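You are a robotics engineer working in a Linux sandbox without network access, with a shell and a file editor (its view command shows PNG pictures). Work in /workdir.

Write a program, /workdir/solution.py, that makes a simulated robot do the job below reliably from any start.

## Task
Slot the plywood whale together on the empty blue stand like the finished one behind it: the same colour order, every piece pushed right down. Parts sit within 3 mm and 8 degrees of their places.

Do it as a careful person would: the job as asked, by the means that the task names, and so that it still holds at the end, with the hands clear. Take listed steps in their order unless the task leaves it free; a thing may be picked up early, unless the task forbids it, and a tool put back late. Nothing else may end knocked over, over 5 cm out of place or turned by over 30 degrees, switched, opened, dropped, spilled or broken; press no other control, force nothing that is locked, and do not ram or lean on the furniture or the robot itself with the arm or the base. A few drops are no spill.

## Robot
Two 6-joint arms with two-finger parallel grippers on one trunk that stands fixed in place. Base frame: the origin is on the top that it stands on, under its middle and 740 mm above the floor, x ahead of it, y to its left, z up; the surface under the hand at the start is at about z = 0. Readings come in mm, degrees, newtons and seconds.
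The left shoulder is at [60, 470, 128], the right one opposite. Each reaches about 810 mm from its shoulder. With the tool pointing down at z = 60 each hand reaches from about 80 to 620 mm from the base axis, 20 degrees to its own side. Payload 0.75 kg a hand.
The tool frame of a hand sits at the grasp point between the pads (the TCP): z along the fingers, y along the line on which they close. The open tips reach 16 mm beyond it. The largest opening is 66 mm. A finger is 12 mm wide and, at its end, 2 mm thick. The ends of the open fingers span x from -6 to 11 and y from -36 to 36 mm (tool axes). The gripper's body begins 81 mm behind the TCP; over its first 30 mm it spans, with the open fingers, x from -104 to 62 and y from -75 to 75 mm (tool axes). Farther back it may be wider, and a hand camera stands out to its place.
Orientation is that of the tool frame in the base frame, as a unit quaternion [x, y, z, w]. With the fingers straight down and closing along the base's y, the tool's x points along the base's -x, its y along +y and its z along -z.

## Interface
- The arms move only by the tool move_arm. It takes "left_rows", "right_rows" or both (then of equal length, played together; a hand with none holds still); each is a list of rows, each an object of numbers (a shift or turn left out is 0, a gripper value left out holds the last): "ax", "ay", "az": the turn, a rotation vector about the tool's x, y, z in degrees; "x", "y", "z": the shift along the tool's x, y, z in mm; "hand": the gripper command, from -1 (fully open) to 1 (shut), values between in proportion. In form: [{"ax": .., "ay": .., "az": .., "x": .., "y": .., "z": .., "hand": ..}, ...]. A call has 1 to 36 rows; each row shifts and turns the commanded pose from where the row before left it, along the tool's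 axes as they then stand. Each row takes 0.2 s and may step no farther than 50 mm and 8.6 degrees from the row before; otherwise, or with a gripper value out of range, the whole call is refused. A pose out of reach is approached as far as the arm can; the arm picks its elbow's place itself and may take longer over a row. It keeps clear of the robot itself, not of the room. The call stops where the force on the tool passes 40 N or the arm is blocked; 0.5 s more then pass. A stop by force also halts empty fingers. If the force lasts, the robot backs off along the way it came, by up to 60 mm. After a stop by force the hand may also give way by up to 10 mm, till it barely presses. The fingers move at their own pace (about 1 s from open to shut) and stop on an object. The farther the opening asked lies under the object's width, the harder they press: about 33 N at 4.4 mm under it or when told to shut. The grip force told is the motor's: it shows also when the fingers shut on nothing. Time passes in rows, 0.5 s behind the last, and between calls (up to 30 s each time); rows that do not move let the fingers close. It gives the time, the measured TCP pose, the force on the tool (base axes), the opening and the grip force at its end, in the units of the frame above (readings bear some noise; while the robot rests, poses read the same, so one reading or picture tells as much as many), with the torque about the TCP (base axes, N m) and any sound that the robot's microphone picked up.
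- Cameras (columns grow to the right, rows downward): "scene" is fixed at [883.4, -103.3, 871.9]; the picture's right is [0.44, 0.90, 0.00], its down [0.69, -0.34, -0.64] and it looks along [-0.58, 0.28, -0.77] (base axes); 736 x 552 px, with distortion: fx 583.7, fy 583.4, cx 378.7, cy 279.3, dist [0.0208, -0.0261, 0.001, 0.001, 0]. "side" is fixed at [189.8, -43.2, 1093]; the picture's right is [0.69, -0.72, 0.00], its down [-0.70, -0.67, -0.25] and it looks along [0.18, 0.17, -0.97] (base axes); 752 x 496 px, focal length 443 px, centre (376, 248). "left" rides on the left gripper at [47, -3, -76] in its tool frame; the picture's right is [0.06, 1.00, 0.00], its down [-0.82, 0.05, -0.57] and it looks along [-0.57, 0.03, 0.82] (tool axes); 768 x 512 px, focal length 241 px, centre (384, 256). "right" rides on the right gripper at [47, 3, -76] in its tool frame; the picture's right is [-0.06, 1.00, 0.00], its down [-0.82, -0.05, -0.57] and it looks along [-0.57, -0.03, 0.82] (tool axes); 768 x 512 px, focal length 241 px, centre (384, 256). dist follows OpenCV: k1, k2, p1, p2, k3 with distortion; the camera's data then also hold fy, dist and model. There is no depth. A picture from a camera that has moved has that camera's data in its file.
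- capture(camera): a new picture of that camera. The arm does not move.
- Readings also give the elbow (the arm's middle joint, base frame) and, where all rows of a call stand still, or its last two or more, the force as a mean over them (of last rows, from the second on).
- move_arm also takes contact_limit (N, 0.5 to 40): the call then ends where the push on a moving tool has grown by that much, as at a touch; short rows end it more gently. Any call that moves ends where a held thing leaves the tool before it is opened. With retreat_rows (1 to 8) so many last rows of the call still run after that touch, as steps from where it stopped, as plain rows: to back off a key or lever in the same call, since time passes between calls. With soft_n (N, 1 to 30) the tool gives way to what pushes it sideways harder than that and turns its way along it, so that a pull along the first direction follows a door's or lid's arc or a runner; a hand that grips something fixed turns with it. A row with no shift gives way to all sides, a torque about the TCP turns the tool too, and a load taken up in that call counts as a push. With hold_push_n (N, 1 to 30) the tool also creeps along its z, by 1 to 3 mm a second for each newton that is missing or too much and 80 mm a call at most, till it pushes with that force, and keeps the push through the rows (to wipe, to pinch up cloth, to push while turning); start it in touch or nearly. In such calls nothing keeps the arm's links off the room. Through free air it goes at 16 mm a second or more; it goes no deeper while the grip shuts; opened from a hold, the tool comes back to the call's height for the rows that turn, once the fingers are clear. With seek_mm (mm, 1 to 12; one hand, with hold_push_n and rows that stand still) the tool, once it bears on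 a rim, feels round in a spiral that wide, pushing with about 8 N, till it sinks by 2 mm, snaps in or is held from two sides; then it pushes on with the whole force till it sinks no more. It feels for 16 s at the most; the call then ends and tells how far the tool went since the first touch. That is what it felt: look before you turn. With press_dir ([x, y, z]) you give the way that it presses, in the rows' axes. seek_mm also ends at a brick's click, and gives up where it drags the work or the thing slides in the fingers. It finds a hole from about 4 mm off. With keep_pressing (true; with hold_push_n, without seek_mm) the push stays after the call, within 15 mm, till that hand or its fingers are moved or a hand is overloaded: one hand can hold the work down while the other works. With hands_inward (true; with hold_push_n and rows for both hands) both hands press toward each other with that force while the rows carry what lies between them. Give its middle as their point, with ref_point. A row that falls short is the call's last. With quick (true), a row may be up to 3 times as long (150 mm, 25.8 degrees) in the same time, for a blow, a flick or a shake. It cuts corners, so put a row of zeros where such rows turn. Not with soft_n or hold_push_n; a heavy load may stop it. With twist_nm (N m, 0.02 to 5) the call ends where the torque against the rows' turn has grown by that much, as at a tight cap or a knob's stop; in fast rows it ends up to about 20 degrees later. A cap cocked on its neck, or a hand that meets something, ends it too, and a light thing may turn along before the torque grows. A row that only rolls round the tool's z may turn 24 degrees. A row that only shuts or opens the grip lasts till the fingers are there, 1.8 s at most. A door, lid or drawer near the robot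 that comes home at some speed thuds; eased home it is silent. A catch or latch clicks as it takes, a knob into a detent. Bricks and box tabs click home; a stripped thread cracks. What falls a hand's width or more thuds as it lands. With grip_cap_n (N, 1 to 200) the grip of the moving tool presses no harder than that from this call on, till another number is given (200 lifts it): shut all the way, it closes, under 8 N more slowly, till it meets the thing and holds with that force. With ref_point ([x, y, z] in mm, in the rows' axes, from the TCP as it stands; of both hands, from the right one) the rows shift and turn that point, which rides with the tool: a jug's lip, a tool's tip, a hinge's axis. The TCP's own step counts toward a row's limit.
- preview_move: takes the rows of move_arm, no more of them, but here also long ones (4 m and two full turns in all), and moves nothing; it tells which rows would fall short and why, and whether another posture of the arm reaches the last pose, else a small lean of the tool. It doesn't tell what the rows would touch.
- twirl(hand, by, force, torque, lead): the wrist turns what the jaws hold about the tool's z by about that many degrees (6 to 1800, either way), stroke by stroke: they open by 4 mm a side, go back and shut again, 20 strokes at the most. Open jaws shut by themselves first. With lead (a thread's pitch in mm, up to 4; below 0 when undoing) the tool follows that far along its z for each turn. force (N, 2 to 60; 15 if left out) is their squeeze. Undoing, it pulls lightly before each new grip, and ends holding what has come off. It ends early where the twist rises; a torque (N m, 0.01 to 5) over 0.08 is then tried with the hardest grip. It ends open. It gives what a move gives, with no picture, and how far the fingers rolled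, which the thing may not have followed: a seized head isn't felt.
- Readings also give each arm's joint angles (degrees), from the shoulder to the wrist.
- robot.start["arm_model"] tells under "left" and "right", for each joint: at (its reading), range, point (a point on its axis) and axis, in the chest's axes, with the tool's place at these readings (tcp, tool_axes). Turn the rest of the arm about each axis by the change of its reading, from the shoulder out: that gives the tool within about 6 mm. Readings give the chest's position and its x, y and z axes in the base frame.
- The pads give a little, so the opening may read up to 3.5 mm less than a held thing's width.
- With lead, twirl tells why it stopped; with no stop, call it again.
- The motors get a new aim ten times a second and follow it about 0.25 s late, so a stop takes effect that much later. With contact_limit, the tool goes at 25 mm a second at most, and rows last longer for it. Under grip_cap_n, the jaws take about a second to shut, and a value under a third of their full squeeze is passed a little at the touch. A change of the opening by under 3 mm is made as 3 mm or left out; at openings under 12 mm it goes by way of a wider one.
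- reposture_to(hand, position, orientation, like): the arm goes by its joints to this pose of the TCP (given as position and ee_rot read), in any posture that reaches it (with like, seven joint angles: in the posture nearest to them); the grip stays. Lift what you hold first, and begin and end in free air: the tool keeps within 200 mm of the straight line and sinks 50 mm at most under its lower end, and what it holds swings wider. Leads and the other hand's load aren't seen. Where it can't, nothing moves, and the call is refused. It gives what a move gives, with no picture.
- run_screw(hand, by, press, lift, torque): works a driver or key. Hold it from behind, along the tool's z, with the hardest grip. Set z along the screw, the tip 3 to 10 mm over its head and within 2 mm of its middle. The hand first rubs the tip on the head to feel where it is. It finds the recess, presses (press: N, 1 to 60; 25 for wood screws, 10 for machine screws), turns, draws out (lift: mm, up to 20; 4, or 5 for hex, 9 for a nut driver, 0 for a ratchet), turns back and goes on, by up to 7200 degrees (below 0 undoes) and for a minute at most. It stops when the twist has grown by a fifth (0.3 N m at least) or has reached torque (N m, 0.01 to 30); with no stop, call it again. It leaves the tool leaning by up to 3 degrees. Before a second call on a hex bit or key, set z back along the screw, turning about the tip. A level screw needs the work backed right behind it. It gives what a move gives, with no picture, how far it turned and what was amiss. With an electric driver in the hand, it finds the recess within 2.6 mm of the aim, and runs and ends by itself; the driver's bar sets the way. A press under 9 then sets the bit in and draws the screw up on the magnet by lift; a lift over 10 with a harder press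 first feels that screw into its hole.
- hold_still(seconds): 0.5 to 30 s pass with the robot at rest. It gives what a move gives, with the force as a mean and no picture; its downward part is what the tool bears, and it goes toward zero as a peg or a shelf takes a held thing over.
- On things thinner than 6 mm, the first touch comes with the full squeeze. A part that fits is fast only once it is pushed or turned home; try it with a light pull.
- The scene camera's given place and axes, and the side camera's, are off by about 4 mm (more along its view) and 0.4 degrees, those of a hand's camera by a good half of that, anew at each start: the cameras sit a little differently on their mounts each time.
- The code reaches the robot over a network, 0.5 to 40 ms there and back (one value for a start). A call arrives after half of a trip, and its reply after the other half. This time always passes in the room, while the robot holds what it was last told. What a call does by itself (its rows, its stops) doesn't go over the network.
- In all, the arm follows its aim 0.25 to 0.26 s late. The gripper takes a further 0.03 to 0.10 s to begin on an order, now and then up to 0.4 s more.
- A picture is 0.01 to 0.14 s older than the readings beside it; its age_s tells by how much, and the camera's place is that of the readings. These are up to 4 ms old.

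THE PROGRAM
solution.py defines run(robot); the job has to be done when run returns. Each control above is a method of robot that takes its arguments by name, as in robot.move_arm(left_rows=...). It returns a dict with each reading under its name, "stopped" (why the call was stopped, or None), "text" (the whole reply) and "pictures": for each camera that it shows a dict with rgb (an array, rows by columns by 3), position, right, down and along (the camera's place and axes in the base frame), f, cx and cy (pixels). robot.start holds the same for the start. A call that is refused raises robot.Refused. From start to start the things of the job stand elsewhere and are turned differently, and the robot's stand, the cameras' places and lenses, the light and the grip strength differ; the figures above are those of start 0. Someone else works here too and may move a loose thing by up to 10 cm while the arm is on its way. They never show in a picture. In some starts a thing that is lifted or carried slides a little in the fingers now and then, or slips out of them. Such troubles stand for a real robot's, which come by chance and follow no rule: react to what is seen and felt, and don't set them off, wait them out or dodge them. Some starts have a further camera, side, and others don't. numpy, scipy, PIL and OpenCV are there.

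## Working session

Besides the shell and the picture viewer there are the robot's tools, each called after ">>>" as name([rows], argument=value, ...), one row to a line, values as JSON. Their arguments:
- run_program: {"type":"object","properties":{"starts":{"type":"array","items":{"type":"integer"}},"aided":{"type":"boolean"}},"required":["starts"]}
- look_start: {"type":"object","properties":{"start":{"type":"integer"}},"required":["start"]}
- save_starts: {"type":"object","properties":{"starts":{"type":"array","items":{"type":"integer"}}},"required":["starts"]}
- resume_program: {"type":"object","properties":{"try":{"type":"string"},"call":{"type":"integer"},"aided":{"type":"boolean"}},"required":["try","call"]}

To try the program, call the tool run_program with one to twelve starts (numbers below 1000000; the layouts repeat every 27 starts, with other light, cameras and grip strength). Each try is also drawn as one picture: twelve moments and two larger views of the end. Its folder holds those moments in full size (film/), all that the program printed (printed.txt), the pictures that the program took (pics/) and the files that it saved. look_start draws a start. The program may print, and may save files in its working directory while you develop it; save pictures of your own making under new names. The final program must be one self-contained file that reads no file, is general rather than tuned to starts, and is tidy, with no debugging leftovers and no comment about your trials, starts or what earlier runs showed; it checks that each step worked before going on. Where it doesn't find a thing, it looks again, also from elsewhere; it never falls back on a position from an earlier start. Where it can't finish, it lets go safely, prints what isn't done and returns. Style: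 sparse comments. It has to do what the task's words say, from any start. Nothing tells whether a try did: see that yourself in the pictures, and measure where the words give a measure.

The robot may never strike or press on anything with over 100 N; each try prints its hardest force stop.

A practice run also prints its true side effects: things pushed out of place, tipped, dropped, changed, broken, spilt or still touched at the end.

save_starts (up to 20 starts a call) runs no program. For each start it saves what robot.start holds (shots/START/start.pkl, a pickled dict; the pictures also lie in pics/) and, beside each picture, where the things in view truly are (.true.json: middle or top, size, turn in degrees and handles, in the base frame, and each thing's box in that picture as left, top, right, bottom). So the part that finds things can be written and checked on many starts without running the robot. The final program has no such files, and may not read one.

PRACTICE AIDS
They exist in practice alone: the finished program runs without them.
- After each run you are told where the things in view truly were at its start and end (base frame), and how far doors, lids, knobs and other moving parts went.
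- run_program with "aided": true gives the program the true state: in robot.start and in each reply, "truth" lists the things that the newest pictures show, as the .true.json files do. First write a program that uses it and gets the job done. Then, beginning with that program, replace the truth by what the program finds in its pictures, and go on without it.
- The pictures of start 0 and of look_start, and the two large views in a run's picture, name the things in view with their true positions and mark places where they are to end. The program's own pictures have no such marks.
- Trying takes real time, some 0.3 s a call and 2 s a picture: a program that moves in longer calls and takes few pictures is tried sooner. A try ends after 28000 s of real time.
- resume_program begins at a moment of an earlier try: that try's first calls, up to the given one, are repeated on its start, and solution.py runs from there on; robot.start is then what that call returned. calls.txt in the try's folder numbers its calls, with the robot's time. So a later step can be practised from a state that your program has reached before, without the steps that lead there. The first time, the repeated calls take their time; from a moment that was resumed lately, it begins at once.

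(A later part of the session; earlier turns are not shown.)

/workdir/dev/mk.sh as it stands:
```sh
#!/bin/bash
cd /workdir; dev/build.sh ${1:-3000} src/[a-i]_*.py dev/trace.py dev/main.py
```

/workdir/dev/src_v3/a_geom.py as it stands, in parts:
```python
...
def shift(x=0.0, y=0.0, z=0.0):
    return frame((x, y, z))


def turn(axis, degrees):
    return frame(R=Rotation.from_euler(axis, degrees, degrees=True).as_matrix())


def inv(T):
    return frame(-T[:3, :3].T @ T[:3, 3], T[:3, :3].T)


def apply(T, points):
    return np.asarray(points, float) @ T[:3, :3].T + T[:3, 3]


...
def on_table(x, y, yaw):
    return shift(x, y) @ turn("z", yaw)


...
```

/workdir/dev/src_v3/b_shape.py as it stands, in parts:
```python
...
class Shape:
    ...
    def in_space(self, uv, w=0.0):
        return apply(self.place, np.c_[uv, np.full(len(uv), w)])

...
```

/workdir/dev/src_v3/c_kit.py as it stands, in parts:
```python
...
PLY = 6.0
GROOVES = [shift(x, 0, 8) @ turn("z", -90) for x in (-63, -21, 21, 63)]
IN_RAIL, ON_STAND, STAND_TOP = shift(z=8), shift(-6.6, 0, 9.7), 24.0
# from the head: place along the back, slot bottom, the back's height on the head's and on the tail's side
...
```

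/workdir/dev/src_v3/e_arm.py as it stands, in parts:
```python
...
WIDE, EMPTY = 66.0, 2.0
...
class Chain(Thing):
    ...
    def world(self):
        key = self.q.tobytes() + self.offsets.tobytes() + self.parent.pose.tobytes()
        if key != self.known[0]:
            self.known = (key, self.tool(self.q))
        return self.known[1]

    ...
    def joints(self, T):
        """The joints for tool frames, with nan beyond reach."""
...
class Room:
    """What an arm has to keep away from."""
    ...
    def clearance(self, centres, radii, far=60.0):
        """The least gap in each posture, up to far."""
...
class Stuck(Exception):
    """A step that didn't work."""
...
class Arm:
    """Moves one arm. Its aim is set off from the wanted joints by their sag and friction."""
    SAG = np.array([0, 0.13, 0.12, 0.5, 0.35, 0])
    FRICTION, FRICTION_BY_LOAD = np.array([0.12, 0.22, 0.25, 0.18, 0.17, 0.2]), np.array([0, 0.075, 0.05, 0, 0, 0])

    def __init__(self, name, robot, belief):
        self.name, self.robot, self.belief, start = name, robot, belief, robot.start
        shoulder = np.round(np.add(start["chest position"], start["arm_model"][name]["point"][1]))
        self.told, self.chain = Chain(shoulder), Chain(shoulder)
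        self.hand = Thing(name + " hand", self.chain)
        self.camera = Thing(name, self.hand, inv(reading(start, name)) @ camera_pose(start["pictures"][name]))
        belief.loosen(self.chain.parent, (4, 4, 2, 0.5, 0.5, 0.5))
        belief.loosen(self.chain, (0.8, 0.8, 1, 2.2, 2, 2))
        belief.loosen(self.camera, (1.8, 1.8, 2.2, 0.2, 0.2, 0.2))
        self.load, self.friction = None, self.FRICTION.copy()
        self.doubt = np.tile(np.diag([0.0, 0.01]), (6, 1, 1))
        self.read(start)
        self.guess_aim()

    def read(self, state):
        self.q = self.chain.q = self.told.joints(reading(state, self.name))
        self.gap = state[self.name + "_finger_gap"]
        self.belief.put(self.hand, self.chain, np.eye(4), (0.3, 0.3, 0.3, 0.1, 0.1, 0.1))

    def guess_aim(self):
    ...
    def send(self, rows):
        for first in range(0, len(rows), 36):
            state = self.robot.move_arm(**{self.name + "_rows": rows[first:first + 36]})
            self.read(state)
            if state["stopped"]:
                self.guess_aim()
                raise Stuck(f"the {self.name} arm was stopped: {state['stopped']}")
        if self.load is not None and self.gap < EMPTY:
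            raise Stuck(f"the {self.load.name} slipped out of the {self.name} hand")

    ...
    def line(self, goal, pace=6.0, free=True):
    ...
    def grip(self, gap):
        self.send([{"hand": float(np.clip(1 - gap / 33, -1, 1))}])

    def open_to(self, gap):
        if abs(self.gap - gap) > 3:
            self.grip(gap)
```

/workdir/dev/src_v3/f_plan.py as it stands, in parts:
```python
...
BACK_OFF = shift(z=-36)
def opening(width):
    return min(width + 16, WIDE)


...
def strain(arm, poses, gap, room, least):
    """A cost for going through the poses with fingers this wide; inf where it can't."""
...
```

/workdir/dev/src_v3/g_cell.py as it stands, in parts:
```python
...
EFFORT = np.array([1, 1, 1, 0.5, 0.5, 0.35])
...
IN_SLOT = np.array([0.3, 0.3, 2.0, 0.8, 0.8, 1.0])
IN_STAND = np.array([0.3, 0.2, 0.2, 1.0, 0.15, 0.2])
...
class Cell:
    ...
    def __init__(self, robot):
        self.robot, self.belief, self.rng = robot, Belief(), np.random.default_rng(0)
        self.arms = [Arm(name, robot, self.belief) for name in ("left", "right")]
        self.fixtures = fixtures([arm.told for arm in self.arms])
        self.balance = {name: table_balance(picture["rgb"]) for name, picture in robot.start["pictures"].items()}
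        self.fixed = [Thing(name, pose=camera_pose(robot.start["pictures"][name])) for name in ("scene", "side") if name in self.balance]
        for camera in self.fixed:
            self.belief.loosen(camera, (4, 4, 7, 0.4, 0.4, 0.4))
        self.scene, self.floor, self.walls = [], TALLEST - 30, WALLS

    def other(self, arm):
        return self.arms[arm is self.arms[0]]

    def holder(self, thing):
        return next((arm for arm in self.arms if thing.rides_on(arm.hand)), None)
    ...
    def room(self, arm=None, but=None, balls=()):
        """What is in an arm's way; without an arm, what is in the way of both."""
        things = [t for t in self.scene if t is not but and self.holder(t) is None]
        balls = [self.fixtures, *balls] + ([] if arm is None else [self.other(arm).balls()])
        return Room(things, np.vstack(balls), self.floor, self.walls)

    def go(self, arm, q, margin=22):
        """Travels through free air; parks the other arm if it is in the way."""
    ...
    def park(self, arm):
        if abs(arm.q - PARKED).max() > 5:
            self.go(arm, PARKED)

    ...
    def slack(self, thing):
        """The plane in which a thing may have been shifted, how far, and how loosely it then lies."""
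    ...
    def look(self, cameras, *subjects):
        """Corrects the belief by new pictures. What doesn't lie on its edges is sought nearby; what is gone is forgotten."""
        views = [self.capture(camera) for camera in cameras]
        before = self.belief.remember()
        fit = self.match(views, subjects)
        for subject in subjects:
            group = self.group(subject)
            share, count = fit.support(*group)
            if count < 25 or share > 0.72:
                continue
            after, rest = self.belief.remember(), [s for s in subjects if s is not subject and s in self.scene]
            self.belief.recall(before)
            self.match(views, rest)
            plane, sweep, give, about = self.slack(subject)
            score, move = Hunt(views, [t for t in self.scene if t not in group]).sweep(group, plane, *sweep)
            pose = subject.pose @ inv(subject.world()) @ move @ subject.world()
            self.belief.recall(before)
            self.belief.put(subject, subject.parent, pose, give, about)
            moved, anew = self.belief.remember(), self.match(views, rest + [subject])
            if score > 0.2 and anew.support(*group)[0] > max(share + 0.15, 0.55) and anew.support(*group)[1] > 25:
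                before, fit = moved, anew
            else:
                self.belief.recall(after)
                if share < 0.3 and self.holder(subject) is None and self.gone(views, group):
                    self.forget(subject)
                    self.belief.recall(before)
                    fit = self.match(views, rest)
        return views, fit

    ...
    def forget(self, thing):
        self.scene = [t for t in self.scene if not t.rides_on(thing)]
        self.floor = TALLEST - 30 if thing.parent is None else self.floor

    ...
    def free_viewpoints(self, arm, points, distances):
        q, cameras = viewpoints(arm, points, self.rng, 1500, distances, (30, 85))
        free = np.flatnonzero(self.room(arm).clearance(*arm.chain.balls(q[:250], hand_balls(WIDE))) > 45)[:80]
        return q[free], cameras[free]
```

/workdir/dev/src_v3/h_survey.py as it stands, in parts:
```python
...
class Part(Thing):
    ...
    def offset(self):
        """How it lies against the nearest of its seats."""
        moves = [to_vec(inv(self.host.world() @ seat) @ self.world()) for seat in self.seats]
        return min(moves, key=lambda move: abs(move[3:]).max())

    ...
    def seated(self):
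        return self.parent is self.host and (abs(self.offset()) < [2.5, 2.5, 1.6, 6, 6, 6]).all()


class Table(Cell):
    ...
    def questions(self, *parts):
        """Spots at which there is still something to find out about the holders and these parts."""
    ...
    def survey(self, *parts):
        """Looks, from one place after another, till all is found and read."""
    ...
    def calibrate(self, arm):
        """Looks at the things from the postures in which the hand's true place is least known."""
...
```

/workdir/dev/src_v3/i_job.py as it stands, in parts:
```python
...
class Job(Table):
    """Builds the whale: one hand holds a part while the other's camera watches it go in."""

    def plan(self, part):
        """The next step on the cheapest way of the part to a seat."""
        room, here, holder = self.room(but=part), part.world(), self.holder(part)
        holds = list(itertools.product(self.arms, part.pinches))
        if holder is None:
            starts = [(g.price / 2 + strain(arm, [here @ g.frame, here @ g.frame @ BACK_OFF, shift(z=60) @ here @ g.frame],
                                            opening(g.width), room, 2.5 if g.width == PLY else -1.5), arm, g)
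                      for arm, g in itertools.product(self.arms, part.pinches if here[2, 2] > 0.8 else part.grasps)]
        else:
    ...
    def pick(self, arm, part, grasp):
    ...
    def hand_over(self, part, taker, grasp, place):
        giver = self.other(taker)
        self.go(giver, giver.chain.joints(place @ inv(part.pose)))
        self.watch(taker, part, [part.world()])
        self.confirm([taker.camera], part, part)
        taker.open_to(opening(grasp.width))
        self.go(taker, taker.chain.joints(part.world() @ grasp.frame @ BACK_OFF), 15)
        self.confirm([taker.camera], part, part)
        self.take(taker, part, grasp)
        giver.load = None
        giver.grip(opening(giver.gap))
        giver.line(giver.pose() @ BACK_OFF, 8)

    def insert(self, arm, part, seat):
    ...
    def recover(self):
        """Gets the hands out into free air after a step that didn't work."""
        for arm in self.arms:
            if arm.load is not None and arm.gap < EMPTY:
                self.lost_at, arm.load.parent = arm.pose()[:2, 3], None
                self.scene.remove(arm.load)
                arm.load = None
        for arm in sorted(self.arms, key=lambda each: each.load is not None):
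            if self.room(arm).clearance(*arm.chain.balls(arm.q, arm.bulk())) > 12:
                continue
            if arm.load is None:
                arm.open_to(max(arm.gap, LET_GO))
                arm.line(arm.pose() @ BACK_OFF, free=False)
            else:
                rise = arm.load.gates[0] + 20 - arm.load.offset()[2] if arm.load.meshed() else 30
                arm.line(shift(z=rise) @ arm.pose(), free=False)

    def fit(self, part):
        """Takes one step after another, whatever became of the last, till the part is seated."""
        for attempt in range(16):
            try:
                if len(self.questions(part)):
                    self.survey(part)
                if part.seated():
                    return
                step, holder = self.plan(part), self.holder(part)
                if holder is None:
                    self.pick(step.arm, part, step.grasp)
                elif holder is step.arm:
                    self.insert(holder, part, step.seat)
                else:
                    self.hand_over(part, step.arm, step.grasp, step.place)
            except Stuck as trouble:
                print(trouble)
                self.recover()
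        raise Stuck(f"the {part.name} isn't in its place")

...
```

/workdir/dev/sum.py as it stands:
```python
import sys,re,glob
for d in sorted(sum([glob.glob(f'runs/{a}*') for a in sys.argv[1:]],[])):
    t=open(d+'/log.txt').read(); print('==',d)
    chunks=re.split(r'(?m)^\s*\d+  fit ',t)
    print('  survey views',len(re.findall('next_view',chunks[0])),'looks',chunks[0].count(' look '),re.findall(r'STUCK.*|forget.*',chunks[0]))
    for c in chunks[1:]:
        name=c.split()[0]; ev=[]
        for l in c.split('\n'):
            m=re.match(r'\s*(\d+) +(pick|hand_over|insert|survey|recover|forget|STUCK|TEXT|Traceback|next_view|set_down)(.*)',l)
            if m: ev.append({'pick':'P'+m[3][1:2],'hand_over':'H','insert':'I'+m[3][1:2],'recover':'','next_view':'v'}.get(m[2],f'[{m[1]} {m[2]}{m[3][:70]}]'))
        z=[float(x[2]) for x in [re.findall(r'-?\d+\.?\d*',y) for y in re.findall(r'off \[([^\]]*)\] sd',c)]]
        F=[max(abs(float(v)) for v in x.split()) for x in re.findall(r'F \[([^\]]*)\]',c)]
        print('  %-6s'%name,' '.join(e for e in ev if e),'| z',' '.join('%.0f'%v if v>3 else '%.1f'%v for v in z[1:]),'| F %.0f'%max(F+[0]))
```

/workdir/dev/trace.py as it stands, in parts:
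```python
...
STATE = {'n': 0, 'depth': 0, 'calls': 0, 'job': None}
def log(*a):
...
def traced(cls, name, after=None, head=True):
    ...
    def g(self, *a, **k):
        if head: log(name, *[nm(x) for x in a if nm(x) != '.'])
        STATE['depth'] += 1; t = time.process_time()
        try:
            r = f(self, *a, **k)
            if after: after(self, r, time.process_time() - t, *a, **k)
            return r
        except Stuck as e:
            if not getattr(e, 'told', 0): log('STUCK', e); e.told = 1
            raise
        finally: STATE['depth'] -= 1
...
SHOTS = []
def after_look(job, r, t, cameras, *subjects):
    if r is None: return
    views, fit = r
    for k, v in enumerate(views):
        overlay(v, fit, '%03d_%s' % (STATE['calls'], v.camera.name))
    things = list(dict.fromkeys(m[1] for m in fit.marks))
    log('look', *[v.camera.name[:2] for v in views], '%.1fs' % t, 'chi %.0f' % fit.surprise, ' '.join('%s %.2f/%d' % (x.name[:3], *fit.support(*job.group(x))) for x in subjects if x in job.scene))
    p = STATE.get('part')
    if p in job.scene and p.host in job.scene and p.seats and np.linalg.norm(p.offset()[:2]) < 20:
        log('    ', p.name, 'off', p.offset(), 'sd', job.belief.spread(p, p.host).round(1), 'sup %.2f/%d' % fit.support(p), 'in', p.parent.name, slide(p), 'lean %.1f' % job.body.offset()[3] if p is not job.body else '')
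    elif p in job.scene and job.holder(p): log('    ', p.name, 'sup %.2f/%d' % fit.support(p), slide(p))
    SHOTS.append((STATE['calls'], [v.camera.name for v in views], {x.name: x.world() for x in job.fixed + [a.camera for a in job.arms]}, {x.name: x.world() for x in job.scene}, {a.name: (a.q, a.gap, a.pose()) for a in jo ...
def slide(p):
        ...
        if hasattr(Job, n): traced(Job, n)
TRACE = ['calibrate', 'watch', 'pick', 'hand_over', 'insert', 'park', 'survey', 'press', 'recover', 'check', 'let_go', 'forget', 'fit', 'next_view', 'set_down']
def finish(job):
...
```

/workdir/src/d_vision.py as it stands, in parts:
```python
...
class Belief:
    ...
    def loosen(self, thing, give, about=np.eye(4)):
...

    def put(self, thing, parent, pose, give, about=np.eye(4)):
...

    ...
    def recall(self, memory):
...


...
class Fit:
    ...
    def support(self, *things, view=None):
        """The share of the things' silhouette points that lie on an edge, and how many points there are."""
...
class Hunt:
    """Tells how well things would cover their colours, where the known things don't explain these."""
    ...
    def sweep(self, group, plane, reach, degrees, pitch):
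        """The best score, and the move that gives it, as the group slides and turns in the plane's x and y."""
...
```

```bash
cd /workdir; python3 - <<'E'
p='src/c_kit.py'; s=open(p).read()
s=s.replace("shift(-6.6, 0, 9.7)","shift(-6.6, 0, 8)")
open(p,'w').write(s)

p='src/e_arm.py'; s=open(p).read()
s=s.replace('''        self.gap = state[self.name + "_finger_gap"]
        self.belief.put(self.hand, self.chain, np.eye(4), (0.3, 0.3, 0.3, 0.1, 0.1, 0.1))
''','''        self.gap = state[self.name + "_finger_gap"]
''')
s=s.replace('''            self.read(state)
            if state["stopped"]:''','''            self.read(state)
            self.other.read(state)
            self.belief.put(self.hand, self.chain, np.eye(4), self.PLAY)
            self.belief.loosen(self.other.hand, self.PLAY / 4)
            if state["stopped"]:''')
s=s.replace('''np.array([0, 0.075, 0.05, 0, 0, 0])
''','''np.array([0, 0.075, 0.05, 0, 0, 0])
    PLAY = np.array([0.3, 0.3, 0.3, 0.1, 0.1, 0.1])
''')
s=s.replace("self.load, self.friction = None, self.FRICTION.copy()","self.other, self.load, self.friction = None, None, self.FRICTION.copy()")
open(p,'w').write(s)

p='src/g_cell.py'; s=open(p).read()
s=s.replace('''    def other(self, arm):
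        return self.arms[arm is self.arms[0]]

''','')
s=s.replace('''        self.fixtures = fixtures''','''        self.arms[1].other, self.arms[0].other = self.arms
        self.fixtures = fixtures''')
s=s.replace("self.other(arm)","arm.other")
a=s.index("            plane, sweep, give, about = self.slack(subject)"); b=s.index("            self.belief.recall(before)\n            self.belief.put(subject")
s=s[:a]+'''            plane, sweep, give, about = self.slack(subject)
            hunt = Hunt(views, [t for t in self.scene if t not in group])
            score, move = hunt.sweep(group, plane, *sweep)
            elsewhere = score > max(hunt.sweep(group, plane, (0, 0), 0, sweep[2])[0] + 0.12, 0.2)
            pose = subject.pose @ inv(subject.world()) @ move @ subject.world() if elsewhere else subject.pose
'''+s[b:]
s=s.replace("if score > 0.2 and anew.support(*group)[0] > max(share + 0.15, 0.55)","if anew.support(*group)[0] > max(share + 0.2, 0.6)")
open(p,'w').write(s)

p='src/h_survey.py'; s=open(p).read()
s=s.replace("(abs(self.offset()) < [2.5, 2.5, 1.6, 6, 6, 6]).all()","(abs(self.offset() + [0, 0, 1, 0, 0, 0]) < [2.5, 2.5, 2.6, 6, 6, 6]).all()")
open(p,'w').write(s)

p='src/i_job.py'; s=open(p).read()
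s=s.replace("self.other(arm)","arm.other").replace("self.other(taker)","taker.other")
a=s.index("    def fit(self, part):")
s=s[:a]+'''    def set_down(self, arm):
        """Lays the arm's load on a free spot of the table."""
        part, room = arm.load, self.room(arm)
        aloft = Room([], room.balls, -100, room.walls)
        aloft.solids = room.solids
        for lean, x, y, yaw in self.rng.uniform((-70, 80, -330, -180), (70, 260, 330, 180), (3000, 4)):
            T = on_table(x, y, yaw) @ turn("x", lean)
            T[2, 3] = PLY - apply(T, part.shape.in_space(part.shape.poly))[:, 2].min()
            T, balls = T @ inv(part.pose), part.shape.balls(T)
            if (aloft.clearance(balls[:, :3], balls[:, 3]) > 45
                    and np.isfinite(strain(arm, [T, T @ BACK_OFF, shift(z=40) @ T], opening(arm.gap), room, 4))):
                self.go(arm, arm.chain.joints(shift(z=40) @ T))
                arm.line(T, 4, free=False)
                arm.load, self.lost_at = None, (x, y)
                self.forget(part)
                arm.grip(opening(arm.gap))
                return arm.line(arm.pose() @ BACK_OFF)
        raise Stuck(f"no place to put the {part.name} down")

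    def fit(self, part):
        """Takes one step after another, whatever became of the last, till the part is seated."""
        for _ in range(14):
            try:
                self.recover()
                if len(self.questions(part)):
                    self.survey(part)
                if part.seated():
                    return
                step, holder = self.plan(part), self.holder(part)
                if holder is None:
                    self.pick(step.arm, part, step.grasp)
                elif holder is step.arm:
                    self.insert(holder, part, step.seat)
                else:
                    self.hand_over(part, step.arm, step.grasp, step.place)
            except Stuck as trouble:
                print(trouble)
                self.troubled = True
        self.let_go()

    def let_go(self):
        self.recover()
        for arm in self.arms:
            if arm.load is not None:
                self.set_down(arm)

    def inspect(self):
        """Measures anew, from both hands, how each part sits."""
        for arm in self.arms:
            postures, cameras = self.free_viewpoints(arm, apply(self.stand.world(), (0, 0, 90)), (220, 300))
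            if len(postures):
                arm.open_to(WIDE)
                self.go(arm, postures[(cameras[:, 2, 3] + 0.3 * np.linalg.norm((postures - arm.q) * EFFORT, axis=1)).argmin()], 30)
        for part in self.parts:
            if part.parent is part.host:
                self.belief.loosen(part, IN_STAND if part is self.body else IN_SLOT)
        self.look([arm.camera for arm in self.arms], self.stand)

    def build(self):
        for arm in self.arms:
            self.park(arm)
        self.survey(*self.parts)
        for arm in self.arms:
            self.calibrate(arm)
        for _ in range(3):
            for part in [self.body, *self.ribs[::-1], self.spout, self.tail]:
                if part is self.body or self.body.seated():
                    self.fit(part)
            self.inspect()
            if not self.undone():
                return

    def undone(self):
        return [part.name for part in self.parts if not (part in self.scene and part.seated())]


def run(robot):
    job = Job(robot)
    for stage in (job.build, job.let_go, *(lambda arm=arm: job.park(arm) for arm in job.arms)):
        try:
            stage()
        except (Stuck, robot.Refused) as trouble:
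            print(trouble)
    print("Not in place: " + ", ".join(job.undone()) if job.undone() else "The whale is finished.")
'''
s=s.replace('''                print(trouble)
                self.troubled = True
''','''                print(trouble)
                self.troubled = True
''')
s=s.replace('''        """Gets the hands out into free air after a step that didn't work."""
''','''        """Gets the hands out into free air after a step that didn't work."""
        if not self.troubled:
            return
        self.troubled = False
''')
s=s.replace('''watches it go in."""
''','''watches it go in."""
    troubled = False
''')
open(p,'w').write(s)
p='dev/trace.py'; s=open(p).read()
s=s.replace("'recover', 'check', 'let_go'","'inspect'")
s=s.replace("    SHOTS.append(","    if STATE.get('insp'): [log('    ', x.name, x.offset(), '%.2f/%d' % fit.support(x)) for x in job.parts if x in job.scene and x.seats]\n    SHOTS.append(")
s=s.replace("        if head: log(name,","        STATE['insp'] = name == 'inspect' or STATE.get('insp') and name != 'fit'\n        if head: log(name,")
open(p,'w').write(s)
E
dev/mk.sh 4000; timeout 300 python3 dev/mock.py 0 --blind; tail -22 /tmp/m0/log.txt | cut -c1-150
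```

```text
1753 solution.py
1389:    """Builds the whale: one hand holds a part while the other's camera watches it go in."""
The whale is finished.
real 17 cpu 20 calls 222
calls 222 rows 2577 pics 137 time 17.287880659103394
218    > l 43 free miss [-0.  0. -0.] [ 0. -0.  0.  0.  0. -0.] gap 66.0 F [-0.  1.  0.] q [111 -10 151 -99  70 -54]
219    > r 17 free miss [-0.  0.  0.] [ 0. -0.  0.  0. -0. -0.] gap 66.0 F [-1. -2. -2.] q [34 28 86 71 80 97]
219  park left
221    > l 51 free miss [-0.  0.  0.] [ 0. -0.  0. -0.  0.  0.] gap 66.0 F [-0.  1.  0.] q [  5 -35 115   0  80   0]
221  park right
222    > r 32 free miss [ 0. -0.  0.] [-0.  0.  0. -0.  0. -0.] gap 66.0 F [-1. -2. -2.] q [  5 -35 115   0  80   0]
222  left base [ 60. 470. 128.   0.   0.   0.] off [0. 0. 0. 0. 0. 0.] cam [ 46.34  -3.14 -74.87] fr [-0. -0. -0.  0.  0.  0.]
222  right base [  60. -470.  128.    0.    0.    0.] off [0. 0. 0. 0. 0. 0.] cam [ 47.3    2.08 -75.55] fr [ 0. -0.  0. -0. -0.  0.]
222  END stand [260.  80.  12.] 89.0 
222  END block [ 339. -213.   11.] 56.0 
222  END block [302. 322.  11.] 59.0 
222  END rail [132. 131.  11.] 71.0 
222  END model [  52. -210.   12.] 124.0 
222  END body [260.2  89.5  77.5] 89.0 [0. 0. 0. 0. 0. 0.]
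222  END red rib [258.8  14.1  94.9] 179.0 [0. 0. 0. 0. 0. 0.]
222  END orange rib [259.3  42.   93.7] -1.0 [0. 0. 0. 0. 0. 0.]
222  END yellow rib [259.8  69.9  91.7] -1.0 [0. 0. 0. 0. 0. 0.]
222  END green rib [260.3  97.8  87.7] 179.0 [0. 0. 0. 0. 0. 0.]
222  END blue rib [260.8 125.7  81.6] -1.0 [0. 0. 0. 0. 0. 0.]
222  END purple rib [261.3 153.7  76.6] -1.0 [0. 0. 0. 0. 0. 0.]
222  END tail [262.3 209.2 146. ] -1.0 [0. 0. 0. 0. 0. 0.]
222  END spout [258.3 -15.7 137.1] -1.0 [0. 0. 0. 0. 0. 0.]
```

>>> run_program(starts=[1,2,4,7,12,13])

```text
start 1: the program ran to its end; ended at 817 s after 390 calls; force stops 0; side effects: none; picture: runs/012_start1/film.png
truly, at the start (base frame, mm): blue whale stand middle [399.0, -56.0, 12.0], turned -76.0 degrees; whale body middle [135.0, -152.0, 78.0], turned 71.0 degrees; red whale rib middle [315.0, -312.0, 61.0], turned 96.0 degrees; orange whale rib middle [189.0, 164.0, 60.0], turned 71.0 degrees; yellow whale rib middle [216.0, 244.0, 58.0], turned 71.0 degrees; green whale rib middle [324.0, -395.0, 54.0], turned 96.0 degrees; blue whale rib middle [176.0, 124.0, 48.0], turned 71.0 degrees; purple whale rib middle [311.0, -270.0, 43.0], turned 96.0 degrees; whale tail middle [320.0, -354.0, 43.0], turned 96.0 degrees; whale spout middle [202.0, 204.0, 43.0], turned 71.0 degrees; grooved block middle [318.0, -333.0, 11.0], turned 96.0 degrees; grooved block middle [195.0, 184.0, 11.0], turned 71.0 degrees; grooved rail middle [130.0, -166.0, 11.0], turned 71.0 degrees
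truly, at the end (base frame, mm): blue whale stand middle [400.0, -56.0, 12.0], turned -76.0 degrees; whale body middle [402.0, -64.0, 78.0], turned -76.0 degrees; red whale rib middle [383.0, 9.0, 95.0], turned 104.0 degrees; orange whale rib middle [390.0, -18.0, 94.0], turned 106.0 degrees; yellow whale rib middle [397.0, -45.0, 92.0], turned -76.0 degrees; green whale rib middle [404.0, -73.0, 88.0], turned 104.0 degrees; blue whale rib middle [410.0, -100.0, 82.0], turned -75.0 degrees; purple whale rib middle [417.0, -127.0, 77.0], turned 104.0 degrees; whale tail middle [431.0, -181.0, 147.0], turned 104.0 degrees; whale spout middle [376.0, 38.0, 137.0], turned 104.0 degrees; grooved block middle [318.0, -334.0, 11.0], turned 96.0 degrees; grooved block middle [196.0, 184.0, 11.0], turned 72.0 degrees; grooved rail middle [130.0, -166.0, 11.0], turned 71.0 degrees
The whale is finished.
real 874 cpu 75 calls 390

start 2: the program ran to its end; ended at 920 s after 428 calls; force stops 0; side effects: none; picture: runs/012_start2/film.png
truly, at the start (base frame, mm): blue whale stand middle [153.0, 9.0, 12.0], turned -92.0 degrees; whale body middle [300.0, -23.0, 78.0], turned -80.0 degrees; red whale rib middle [165.0, 247.0, 61.0], turned -59.0 degrees; orange whale rib middle [206.0, -283.0, 60.0], turned -76.0 degrees; yellow whale rib middle [226.0, -365.0, 58.0], turned -76.0 degrees; green whale rib middle [121.0, 319.0, 54.0], turned -59.0 degrees; blue whale rib middle [196.0, -242.0, 48.0], turned -76.0 degrees; purple whale rib middle [186.0, 211.0, 43.0], turned -59.0 degrees; whale tail middle [143.0, 283.0, 43.0], turned -59.0 degrees; whale spout middle [216.0, -324.0, 43.0], turned -76.0 degrees; grooved rail middle [297.0, -7.0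, 11.0], turned -80.0 degrees; grooved block middle [211.0, -304.0, 11.0], turned -76.0 degrees; finished whale model middle [391.0, 308.0, 92.0], turned -48.0 degrees; grooved block middle [154.0, 265.0, 11.0], turned -59.0 degrees
truly, at the end (base frame, mm): blue whale stand middle [160.0, 11.0, 12.0], turned -92.0 degrees; whale body middle [159.0, 2.0, 78.0], turned -92.0 degrees; red whale rib middle [162.0, 77.0, 95.0], turned -91.0 degrees; orange whale rib middle [161.0, 49.0, 94.0], turned 87.0 degrees; yellow whale rib middle [160.0, 22.0, 92.0], turned -92.0 degrees; green whale rib middle [159.0, -6.0, 88.0], turned -93.0 degrees; blue whale rib middle [158.0, -34.0, 82.0], turned 88.0 degrees; purple whale rib middle [157.0, -62.0, 77.0], turned 88.0 degrees; whale tail middle [155.0, -118.0, 147.0], turned 88.0 degrees; whale spout middle [163.0, 107.0, 137.0], turned -92.0 degrees; finished whale model middle [391.0, 308.0, 92.0], turned -48.0 degrees; grooved block middle [211.0, -304.0, 11.0], turned -76.0 degrees; grooved block middle [153.0, 266.0, 11.0], turned -59.0 degrees
the tail doesn't go right down
The whale is finished.
real 1102 cpu 111 calls 428

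start 4: the program ran to its end; ended at 134 s after 34 calls; force stops 0; side effects: none; picture: runs/012_start4/film.png
truly, at the start (base frame, mm): blue whale stand middle [197.0, -16.0, 12.0], turned 91.0 degrees; whale body middle [96.0, 20.0, 78.0], turned 91.0 degrees; red whale rib middle [115.0, -235.0, 61.0], turned 78.0 degrees; orange whale rib middle [192.0, 233.0, 60.0], turned 84.0 degrees; yellow whale rib middle [201.0, 317.0, 58.0], turned 84.0 degrees; green whale rib middle [97.0, -317.0, 54.0], turned 78.0 degrees; blue whale rib middle [188.0, 192.0, 48.0], turned 84.0 degrees; purple whale rib middle [124.0, -194.0, 43.0], turned 78.0 degrees; whale tail middle [106.0, -276.0, 43.0], turned 78.0 degrees; whale spout middle [197.0, 275.0, 43.0], turned 84.0 degrees; grooved block middle [195.0, 254.0, 11.0], turned 84.0 degrees; grooved rail middle [97.0, 4.0, 11.0], turned 91.0 degrees; grooved block middle [111.0, -256.0, 11.0], turned 78.0 degrees
truly, at the end (base frame, mm): blue whale stand middle [197.0, -16.0, 12.0], turned 91.0 degrees; whale body middle [96.0, 20.0, 78.0], turned 91.0 degrees; red whale rib middle [115.0, -235.0, 61.0], turned 78.0 degrees; orange whale rib middle [192.0, 233.0, 60.0], turned 84.0 degrees; yellow whale rib middle [201.0, 317.0, 58.0], turned 84.0 degrees; green whale rib middle [97.0, -317.0, 54.0], turned 78.0 degrees; blue whale rib middle [188.0, 192.0, 48.0], turned 84.0 degrees; purple whale rib middle [124.0, -194.0, 43.0], turned 78.0 degrees; whale tail middle [106.0, -276.0, 43.0], turned 78.0 degrees; whale spout middle [197.0, 275.0, 43.0], turned 84.0 degrees; grooved block middle [195.0, 254.0, 11.0], turned 84.0 degrees; grooved block middle [111.0, -256.0, 11.0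], turned 78.0 degrees
can't find the model, green rib
Not in place: body, red rib, orange rib, yellow rib, green rib, blue rib, purple rib, spout, tail
real 119 cpu 26 calls 34

start 7: the program ran to its end; ended at 826 s after 395 calls; force stops 0; side effects: none; picture: runs/012_start7/film.png
truly, at the start (base frame, mm): blue whale stand middle [226.0, -68.0, 12.0], turned 81.0 degrees; whale body middle [106.0, -86.0, 78.0], turned 85.0 degrees; red whale rib middle [285.0, -288.0, 61.0], turned 123.0 degrees; orange whale rib middle [70.0, 222.0, 60.0], turned 61.0 degrees; yellow whale rib middle [111.0, 296.0, 58.0], turned 61.0 degrees; green whale rib middle [330.0, -359.0, 54.0], turned 123.0 degrees; blue whale rib middle [50.0, 185.0, 48.0], turned 61.0 degrees; purple whale rib middle [262.0, -253.0, 43.0], turned 123.0 degrees; whale tail middle [307.0, -323.0, 43.0], turned 123.0 degrees; whale spout middle [90.0, 259.0, 43.0], turned 61.0 degrees; grooved block middle [296.0, -306.0, 11.0], turned 123.0 degrees; grooved rail middle [105.0, -101.0, 11.0], turned 85.0 degrees; grooved block middle [80.0, 241.0, 11.0], turned 61.0 degrees
truly, at the end (base frame, mm): blue whale stand middle [226.0, -68.0, 12.0], turned 81.0 degrees; whale body middle [228.0, -59.0, 78.0], turned 81.0 degrees; red whale rib middle [216.0, -133.0, 95.0], turned 81.0 degrees; orange whale rib middle [220.0, -106.0, 94.0], turned -99.0 degrees; yellow whale rib middle [225.0, -78.0, 92.0], turned -99.0 degrees; green whale rib middle [229.0, -51.0, 88.0], turned 81.0 degrees; blue whale rib middle [233.0, -23.0, 82.0], turned 81.0 degrees; purple whale rib middle [238.0, 4.0, 77.0], turned 81.0 degrees; whale tail middle [247.0, 60.0, 147.0],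 turned 81.0 degrees; whale spout middle [211.0, -163.0, 137.0], turned -98.0 degrees; grooved block middle [295.0, -305.0, 11.0], turned 123.0 degrees; grooved block middle [81.0, 241.0, 11.0], turned 61.0 degrees
The whale is finished.
real 877 cpu 72 calls 395

start 12: the program ran to its end; ended at 139 s after 34 calls; force stops 0; side effects: none; picture: runs/012_start12/film.png
truly, at the start (base frame, mm): blue whale stand middle [335.0, 57.0, 12.0], turned 71.0 degrees; whale body middle [175.0, 94.0, 78.0], turned 71.0 degrees; red whale rib middle [157.0, -158.0, 61.0], turned 89.0 degrees; orange whale rib middle [230.0, 388.0, 60.0], turned 86.0 degrees; yellow whale rib middle [237.0, 472.0, 58.0], turned 86.0 degrees; green whale rib middle [155.0, -242.0, 54.0], turned 89.0 degrees; blue whale rib middle [227.0, 346.0, 48.0], turned 86.0 degrees; purple whale rib middle [158.0, -116.0, 43.0], turned 89.0 degrees; whale tail middle [156.0, -200.0, 43.0], turned 89.0 degrees; whale spout middle [234.0, 430.0, 43.0], turned 86.0 degrees; grooved rail middle [170.0, 80.0, 11.0], turned 71.0 degrees; grooved block middle [157.0, -179.0, 11.0], turned 89.0 degrees; grooved block middle [232.0, 409.0, 11.0], turned 86.0 degrees
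truly, at the end (base frame, mm): blue whale stand middle [335.0, 57.0, 12.0], turned 71.0 degrees; whale body middle [175.0, 94.0, 78.0], turned 71.0 degrees; red whale rib middle [157.0, -158.0, 61.0], turned 89.0 degrees; orange whale rib middle [230.0, 388.0, 60.0], turned 86.0 degrees; yellow whale rib middle [237.0, 472.0, 58.0], turned 86.0 degrees; green whale rib middle [155.0, -242.0, 54.0], turned 89.0 degrees; blue whale rib middle [227.0, 346.0, 48.0], turned 86.0 degrees; purple whale rib middle [158.0, -116.0, 43.0], turned 89.0 degrees; whale tail middle [156.0, -200.0, 43.0], turned 89.0 degrees; whale spout middle [234.0, 430.0, 43.0], turned 86.0 degrees; grooved block middle [232.0, 409.0, 11.0], turned 86.0 degrees; grooved block middle [157.0, -179.0, 11.0], turned 89.0 degrees
can't find the green rib
Not in place: body, red rib, orange rib, yellow rib, green rib, blue rib, purple rib, spout, tail
real 120 cpu 30 calls 34

start 13: the program ran to its end; ended at 815 s after 383 calls; force stops 0; side effects: none; picture: runs/012_start13/film.png
truly, at the start (base frame, mm): blue whale stand middle [156.0, -40.0, 12.0], turned -86.0 degrees; whale body middle [290.0, 1.0, 78.0], turned -71.0 degrees; red whale rib middle [80.0, 190.0, 61.0], turned -110.0 degrees; orange whale rib middle [51.0, -246.0, 60.0], turned -94.0 degrees; yellow whale rib middle [45.0, -330.0, 58.0], turned -94.0 degrees; green whale rib middle [109.0, 269.0, 54.0], turned -110.0 degrees; blue whale rib middle [54.0, -204.0, 48.0], turned -94.0 degrees; purple whale rib middle [66.0, 151.0, 43.0], turned -110.0 degrees; whale tail middle [94.0, 230.0, 43.0], turned -110.0 degrees; whale spout middle [48.0, -288.0, 43.0], turned -94.0 degrees; grooved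 rail middle [285.0, 16.0, 11.0], turned -71.0 degrees; grooved block middle [87.0, 210.0, 11.0], turned -110.0 degrees; grooved block middle [49.0, -267.0, 11.0], turned -94.0 degrees; finished whale model middle [422.0, 321.0, 92.0], turned -48.0 degrees
truly, at the end (base frame, mm): blue whale stand middle [157.0, -40.0, 12.0], turned -86.0 degrees; whale body middle [157.0, -49.0, 78.0], turned -86.0 degrees; red whale rib middle [152.0, 26.0, 95.0], turned 95.0 degrees; orange whale rib middle [154.0, -2.0, 94.0], turned 95.0 degrees; yellow whale rib middle [156.0, -30.0, 92.0], turned -85.0 degrees; green whale rib middle [158.0, -58.0, 88.0], turned -86.0 degrees; blue whale rib middle [160.0, -86.0, 82.0], turned -86.0 degrees; purple whale rib middle [161.0, -113.0, 77.0], turned 94.0 degrees; whale tail middle [166.0, -169.0, 147.0], turned 94.0 degrees; whale spout middle [150.0, 56.0, 137.0], turned 94.0 degrees; finished whale model middle [422.0, 321.0, 92.0], turned -48.0 degrees; grooved block middle [49.0, -268.0, 11.0], turned -94.0 degrees; grooved block middle [88.0, 211.0, 11.0], turned -110.0 degrees
The whale is finished.
real 859 cpu 78 calls 383
```

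```bash
cd /workdir; python3 dev/sum.py 012_start1 012_start2 012_start7 | cut -c1-220; grep -v '> ' runs/012_start4/log.txt | grep -v 'sweep ghost' | cut -c1-170 | head -70
```

```text
== runs/012_start1
  survey views 0 looks 12 []
  body   Pr Ir | z 19 9 -0.0 0.0 | F 8
  purple Pr Ir | z 73 57 41 26 -0.7 -0.2 | F 5
  blue   Pl H Ir | z 84 67 44 30 0.7 -0.2 | F 6
  green  Pr Ir | z 91 78 49 37 -1.1 -0.9 | F 7
  yellow Pl H Ir | z 99 87 55 41 -0.4 -0.6 | F 5
  orange Pl Il | z 99 88 54 42 -3.8 1.0 | F 12
  red    Pr Ir | z 105 95 58 45 0.3 0.3 | F 5
  spout  Pl Il | z 42 33 23 10 -1.0 -0.7 | F 7
  tail   Pr Ir | z 40 30 24 12 0.7 1.2 0.5 | F 6
== runs/012_start12
  survey views 12 looks 14 ["STUCK can't find the green rib"]
== runs/012_start13
  survey views 0 looks 12 []
  body   Pl Il | z 20 8 0.6 0.5 | F 9
  purple Pl H Ir | z 73 57 43 28 -3.0 -0.5 | F 5
  blue   Pr Ir | z 82 69 45 31 -2.1 0.5 | F 4
  green  Pl Il | z 91 82 49 38 -0.3 -0.4 | F 16
  yellow Pr Ir | z 98 87 54 41 -3.8 -0.2 | F 7
  orange Pr Ir | z 105 90 57 44 -1.6 -1.6 | F 6
  red    Pl Il | z 106 92 59 45 -0.6 -0.2 | F 7
  spout  Pr Ir | z 41 28 24 11 -0.1 0.3 | F 10
  tail   Pl H Ir | z 42 29 23 12 0.5 0.8 0.8 | F 7
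== runs/012_start2
  survey views 0 looks 12 []
  body   Pl Il | z 23 10 -0.0 -0.1 | F 9
  purple Pl H Ir | z 71 59 41 28 0.0 0.3 | F 6
  blue   Pr Ir | z 84 69 44 31 -1.4 -1.0 | F 5
  green  Pl Il | z 90 79 50 38 -0.5 -0.8 | F 11
  yellow Pr Ir | z 99 87 54 39 -3.6 0.0 | F 12
  orange Pr H Il | z 105 92 57 44 -0.3 -0.2 | F 6
  red    Pl Il | z 105 93 58 44 -0.3 -0.5 | F 4
  spout  Pr H Il | z 43 31 24 11 0.5 0.6 | F 7
  tail   Pl H Ir [394 STUCK the tail doesn't go right down] Ir | z 43 30 24 11 1.8 1.5 1.4 55 39 31 25 11 1.2 0.8 1.2 0.9 | F 16
== runs/012_start7
  survey views 0 looks 12 []
  body   Pl Il | z 20 9 0.3 0.2 | F 14
  purple Pr Ir | z 69 59 39 25 -0.6 0.1 | F 5
  blue   Pl Il | z 82 69 47 33 0.1 0.2 | F 7
  green  Pr Ir | z 93 78 49 37 -0.8 -0.7 | F 8
  yellow Pl Il | z 100 85 50 42 -2.4 -1.9 | F 12
  orange Pl Il | z 100 98 104 95 62 43 -2.0 -1.5 | F 18
  red    Pr Ir | z 105 94 58 46 -0.3 0.0 | F 8
  spout  Pl H Ir | z 43 30 23 10 -0.3 -0.4 | F 6
  tail   Pr H Il | z 43 28 24 9 0.8 1.0 0.8 | F 5
  0  park left
  1  park right
  2  survey body red rib orange rib yellow rib green rib blue rib purple rib spout tail
  3    look sc 0.0s chi 0 
  3     sweep stand blue (470, 600) 0.53 [-242. -224.] 0.1s
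  3     sweep rail wood (470, 600) 0.22 [-319. -196.] 0.2s
  3     sweep block wood (470, 600) 0.41 [213. 266.] 0.0s
  3     sweep block wood (470, 600) 0.30 [ 129. -245.] 0.0s
  3     sweep model blue (470, 600) 0.48 [-242. -238.] 0.6s
  3    1.9s missing ['stand', 'rail', 'body', 'green rib', 'blue rib', 'spout'] colours True slots False
  4     sweep block wood (125, 125) 0.47 [3. 5. 0. 0. 0. 0.] 0.1s
  4    look si 1.0s chi 29 blo 0.82/195 blo 0.63/254 mod 0.83/513
  4     sweep stand blue (470, 600) 0.93 [199. -14.] 0.0s
  4     sweep rail wood (470, 600) 0.38 [101.   0.] 0.2s
  4    0.6s missing ['green rib', 'spout'] colours True slots True
  4   next_view
  6     sweep model blue (125, 125) 0.05 [-3. -7.  0.  0.  0.  0.] 0.4s
  6    look le 1.7s chi 13 blo 0.88/264 blo 0.79/234 mod 0.59/148 sta 1.00/188 rai 0.84/236
  6    0.1s missing ['green rib', 'spout'] colours True slots True
  6   next_view
  8    look le 0.6s chi 4 blo 0.86/375 blo 0.85/202 mod 0.57/14 sta 0.92/157 rai 0.91/260
  8    0.1s missing ['green rib'] colours True slots True
  8   next_view
 10     sweep block wood (125, 125) 0.33 [ 1. -4.  0. -0. -0. -4.] 0.1s
 10    look ri 1.8s chi 4 blo 0.81/245 blo 0.57/287 mod 0.84/782 sta 1.00/123 rai 0.95/257
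 10    0.0s missing ['green rib'] colours True slots True
 10   next_view
 12     sweep block wood (125, 125) 0.26 [ 1. -4.  0.  0.  0.  0.] 0.2s
 12     sweep rail wood (125, 125) 0.34 [-4.  0.  0.  0. -0.  3.] 0.1s
 12    look ri 1.9s chi 5 blo 0.00/0 blo 0.69/352 mod 0.82/671 sta 1.00/192 rai 0.56/198
 12    0.1s missing ['green rib'] colours True slots True
 12   next_view
 14    look ri 0.3s chi 10 blo 0.79/282 blo 0.77/401 mod 0.00/0 sta 1.00/225 rai 0.77/128
 14    0.1s missing ['green rib'] colours True slots True
 14   next_view
 16    look le 0.3s chi 7 blo 0.00/0 blo 0.72/240 mod 0.80/433 sta 0.96/285 rai 0.95/218
 16    0.1s missing ['green rib'] colours True slots True
 16   next_view
 18     sweep block wood (125, 125) 0.19 [ 4.  1. -0.  0.  0.  0.] 0.2s
 18     sweep model blue (125, 125) 0.01 [-5. -2.  0.  0.  0.  0.] 0.5s
 18    forget model
 18    look ri 2.4s chi 10 blo 0.84/187 blo 0.61/340 sta 0.98/123 rai 0.89/147
 18     sweep model blue (470, 600) 0.04 [570. 329.] 0.9s
 18    1.4s missing ['model', 'green rib'] colours True slots True
 18   next_view
 20     sweep block wood (125, 125) 0.16 [ 7.  6. -0.  0.  0.  4.] 0.2s
 20    look le 0.6s chi 5 blo 0.77/260 blo 0.60/85 sta 0.00/0 rai 0.00/0
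 20     sweep model blue (470, 600) 0.04 [437. 168.] 0.9s
 20    1.5s missing ['model', 'green rib'] colours True slots True
 20   next_view
 23    look le 0.1s chi 4 blo 0.95/233 blo 0.00/0 sta 0.96/67 rai 0.92/185
 23     sweep model blue (470, 600) 0.17 [-242. -231.] 0.9s
 23    1.5s missing ['model', 'green rib'] colours True slots True
 23   next_view
 25    look le 0.1s chi 2 blo 0.94/341 blo 0.00/0 sta 0.95/103 rai 0.91/143
 25     sweep model blue (470, 600) 0.04 [514. 336.] 1.0s
 25    1.5s missing ['model', 'green rib'] colours True slots True
 25   next_view
 28     sweep block wood (125, 125) 0.29 [ 5. -3.  0. -0. -0. -8.] 0.2s
 28     sweep rail wood (125, 125) 0.06 [-16. -20.  -0.  -0.   0. -20.] 0.1s
 28    look ri 0.8s chi 2 blo 0.00/0 blo 0.64/338 sta 0.00/0 rai 0.69/29
 28     sweep model blue (470, 600) 0.10 [-256. -231.] 0.9s
 28    1.4s missing ['model', 'green rib'] colours True slots True
 28   next_view
 31    look ri 0.1s chi 0 blo 0.88/112 blo 0.00/0 sta 0.71/14 rai 0.00/0
 31     sweep model blue (470, 600) 0.03 [ 598. -595.] 0.9s
 31    1.5s missing ['model', 'green rib'] colours True slots True
 31   STUCK can't find the model, green rib
 31  park left
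 32  park right
```

```bash
cd /workdir; ls runs/012_start12/ov runs/012_start4/ov; python3 - <<'E'
import cv2,glob,numpy as np
ims=[]
for r in ('012_start12','012_start4'):
    fs=sorted(glob.glob(f'runs/{r}/ov/*.jpg'))
    for f in fs[2:8]:
        im=cv2.resize(cv2.imread(f),(576,384),interpolation=cv2.INTER_AREA); cv2.putText(im,f[9:-4],(4,16),0,.55,(0,0,255),2); ims.append(im)
cv2.imwrite('dev/a.png',np.vstack([np.hstack(ims[i:i+3]) for i in range(0,len(ims),3)]))
E
```

```text
runs/012_start12/ov:
003_scene.jpg
004_side.jpg
006_right.jpg
008_left.jpg
010_right.jpg
013_right.jpg
016_left.jpg
019_left.jpg
022_right.jpg
024_right.jpg
026_left.jpg
028_left.jpg
030_right.jpg
032_left.jpg

runs/012_start4/ov:
003_scene.jpg
004_side.jpg
006_left.jpg
008_left.jpg
010_right.jpg
012_right.jpg
014_right.jpg
016_left.jpg
018_right.jpg
020_left.jpg
023_left.jpg
025_left.jpg
028_right.jpg
031_right.jpg
```

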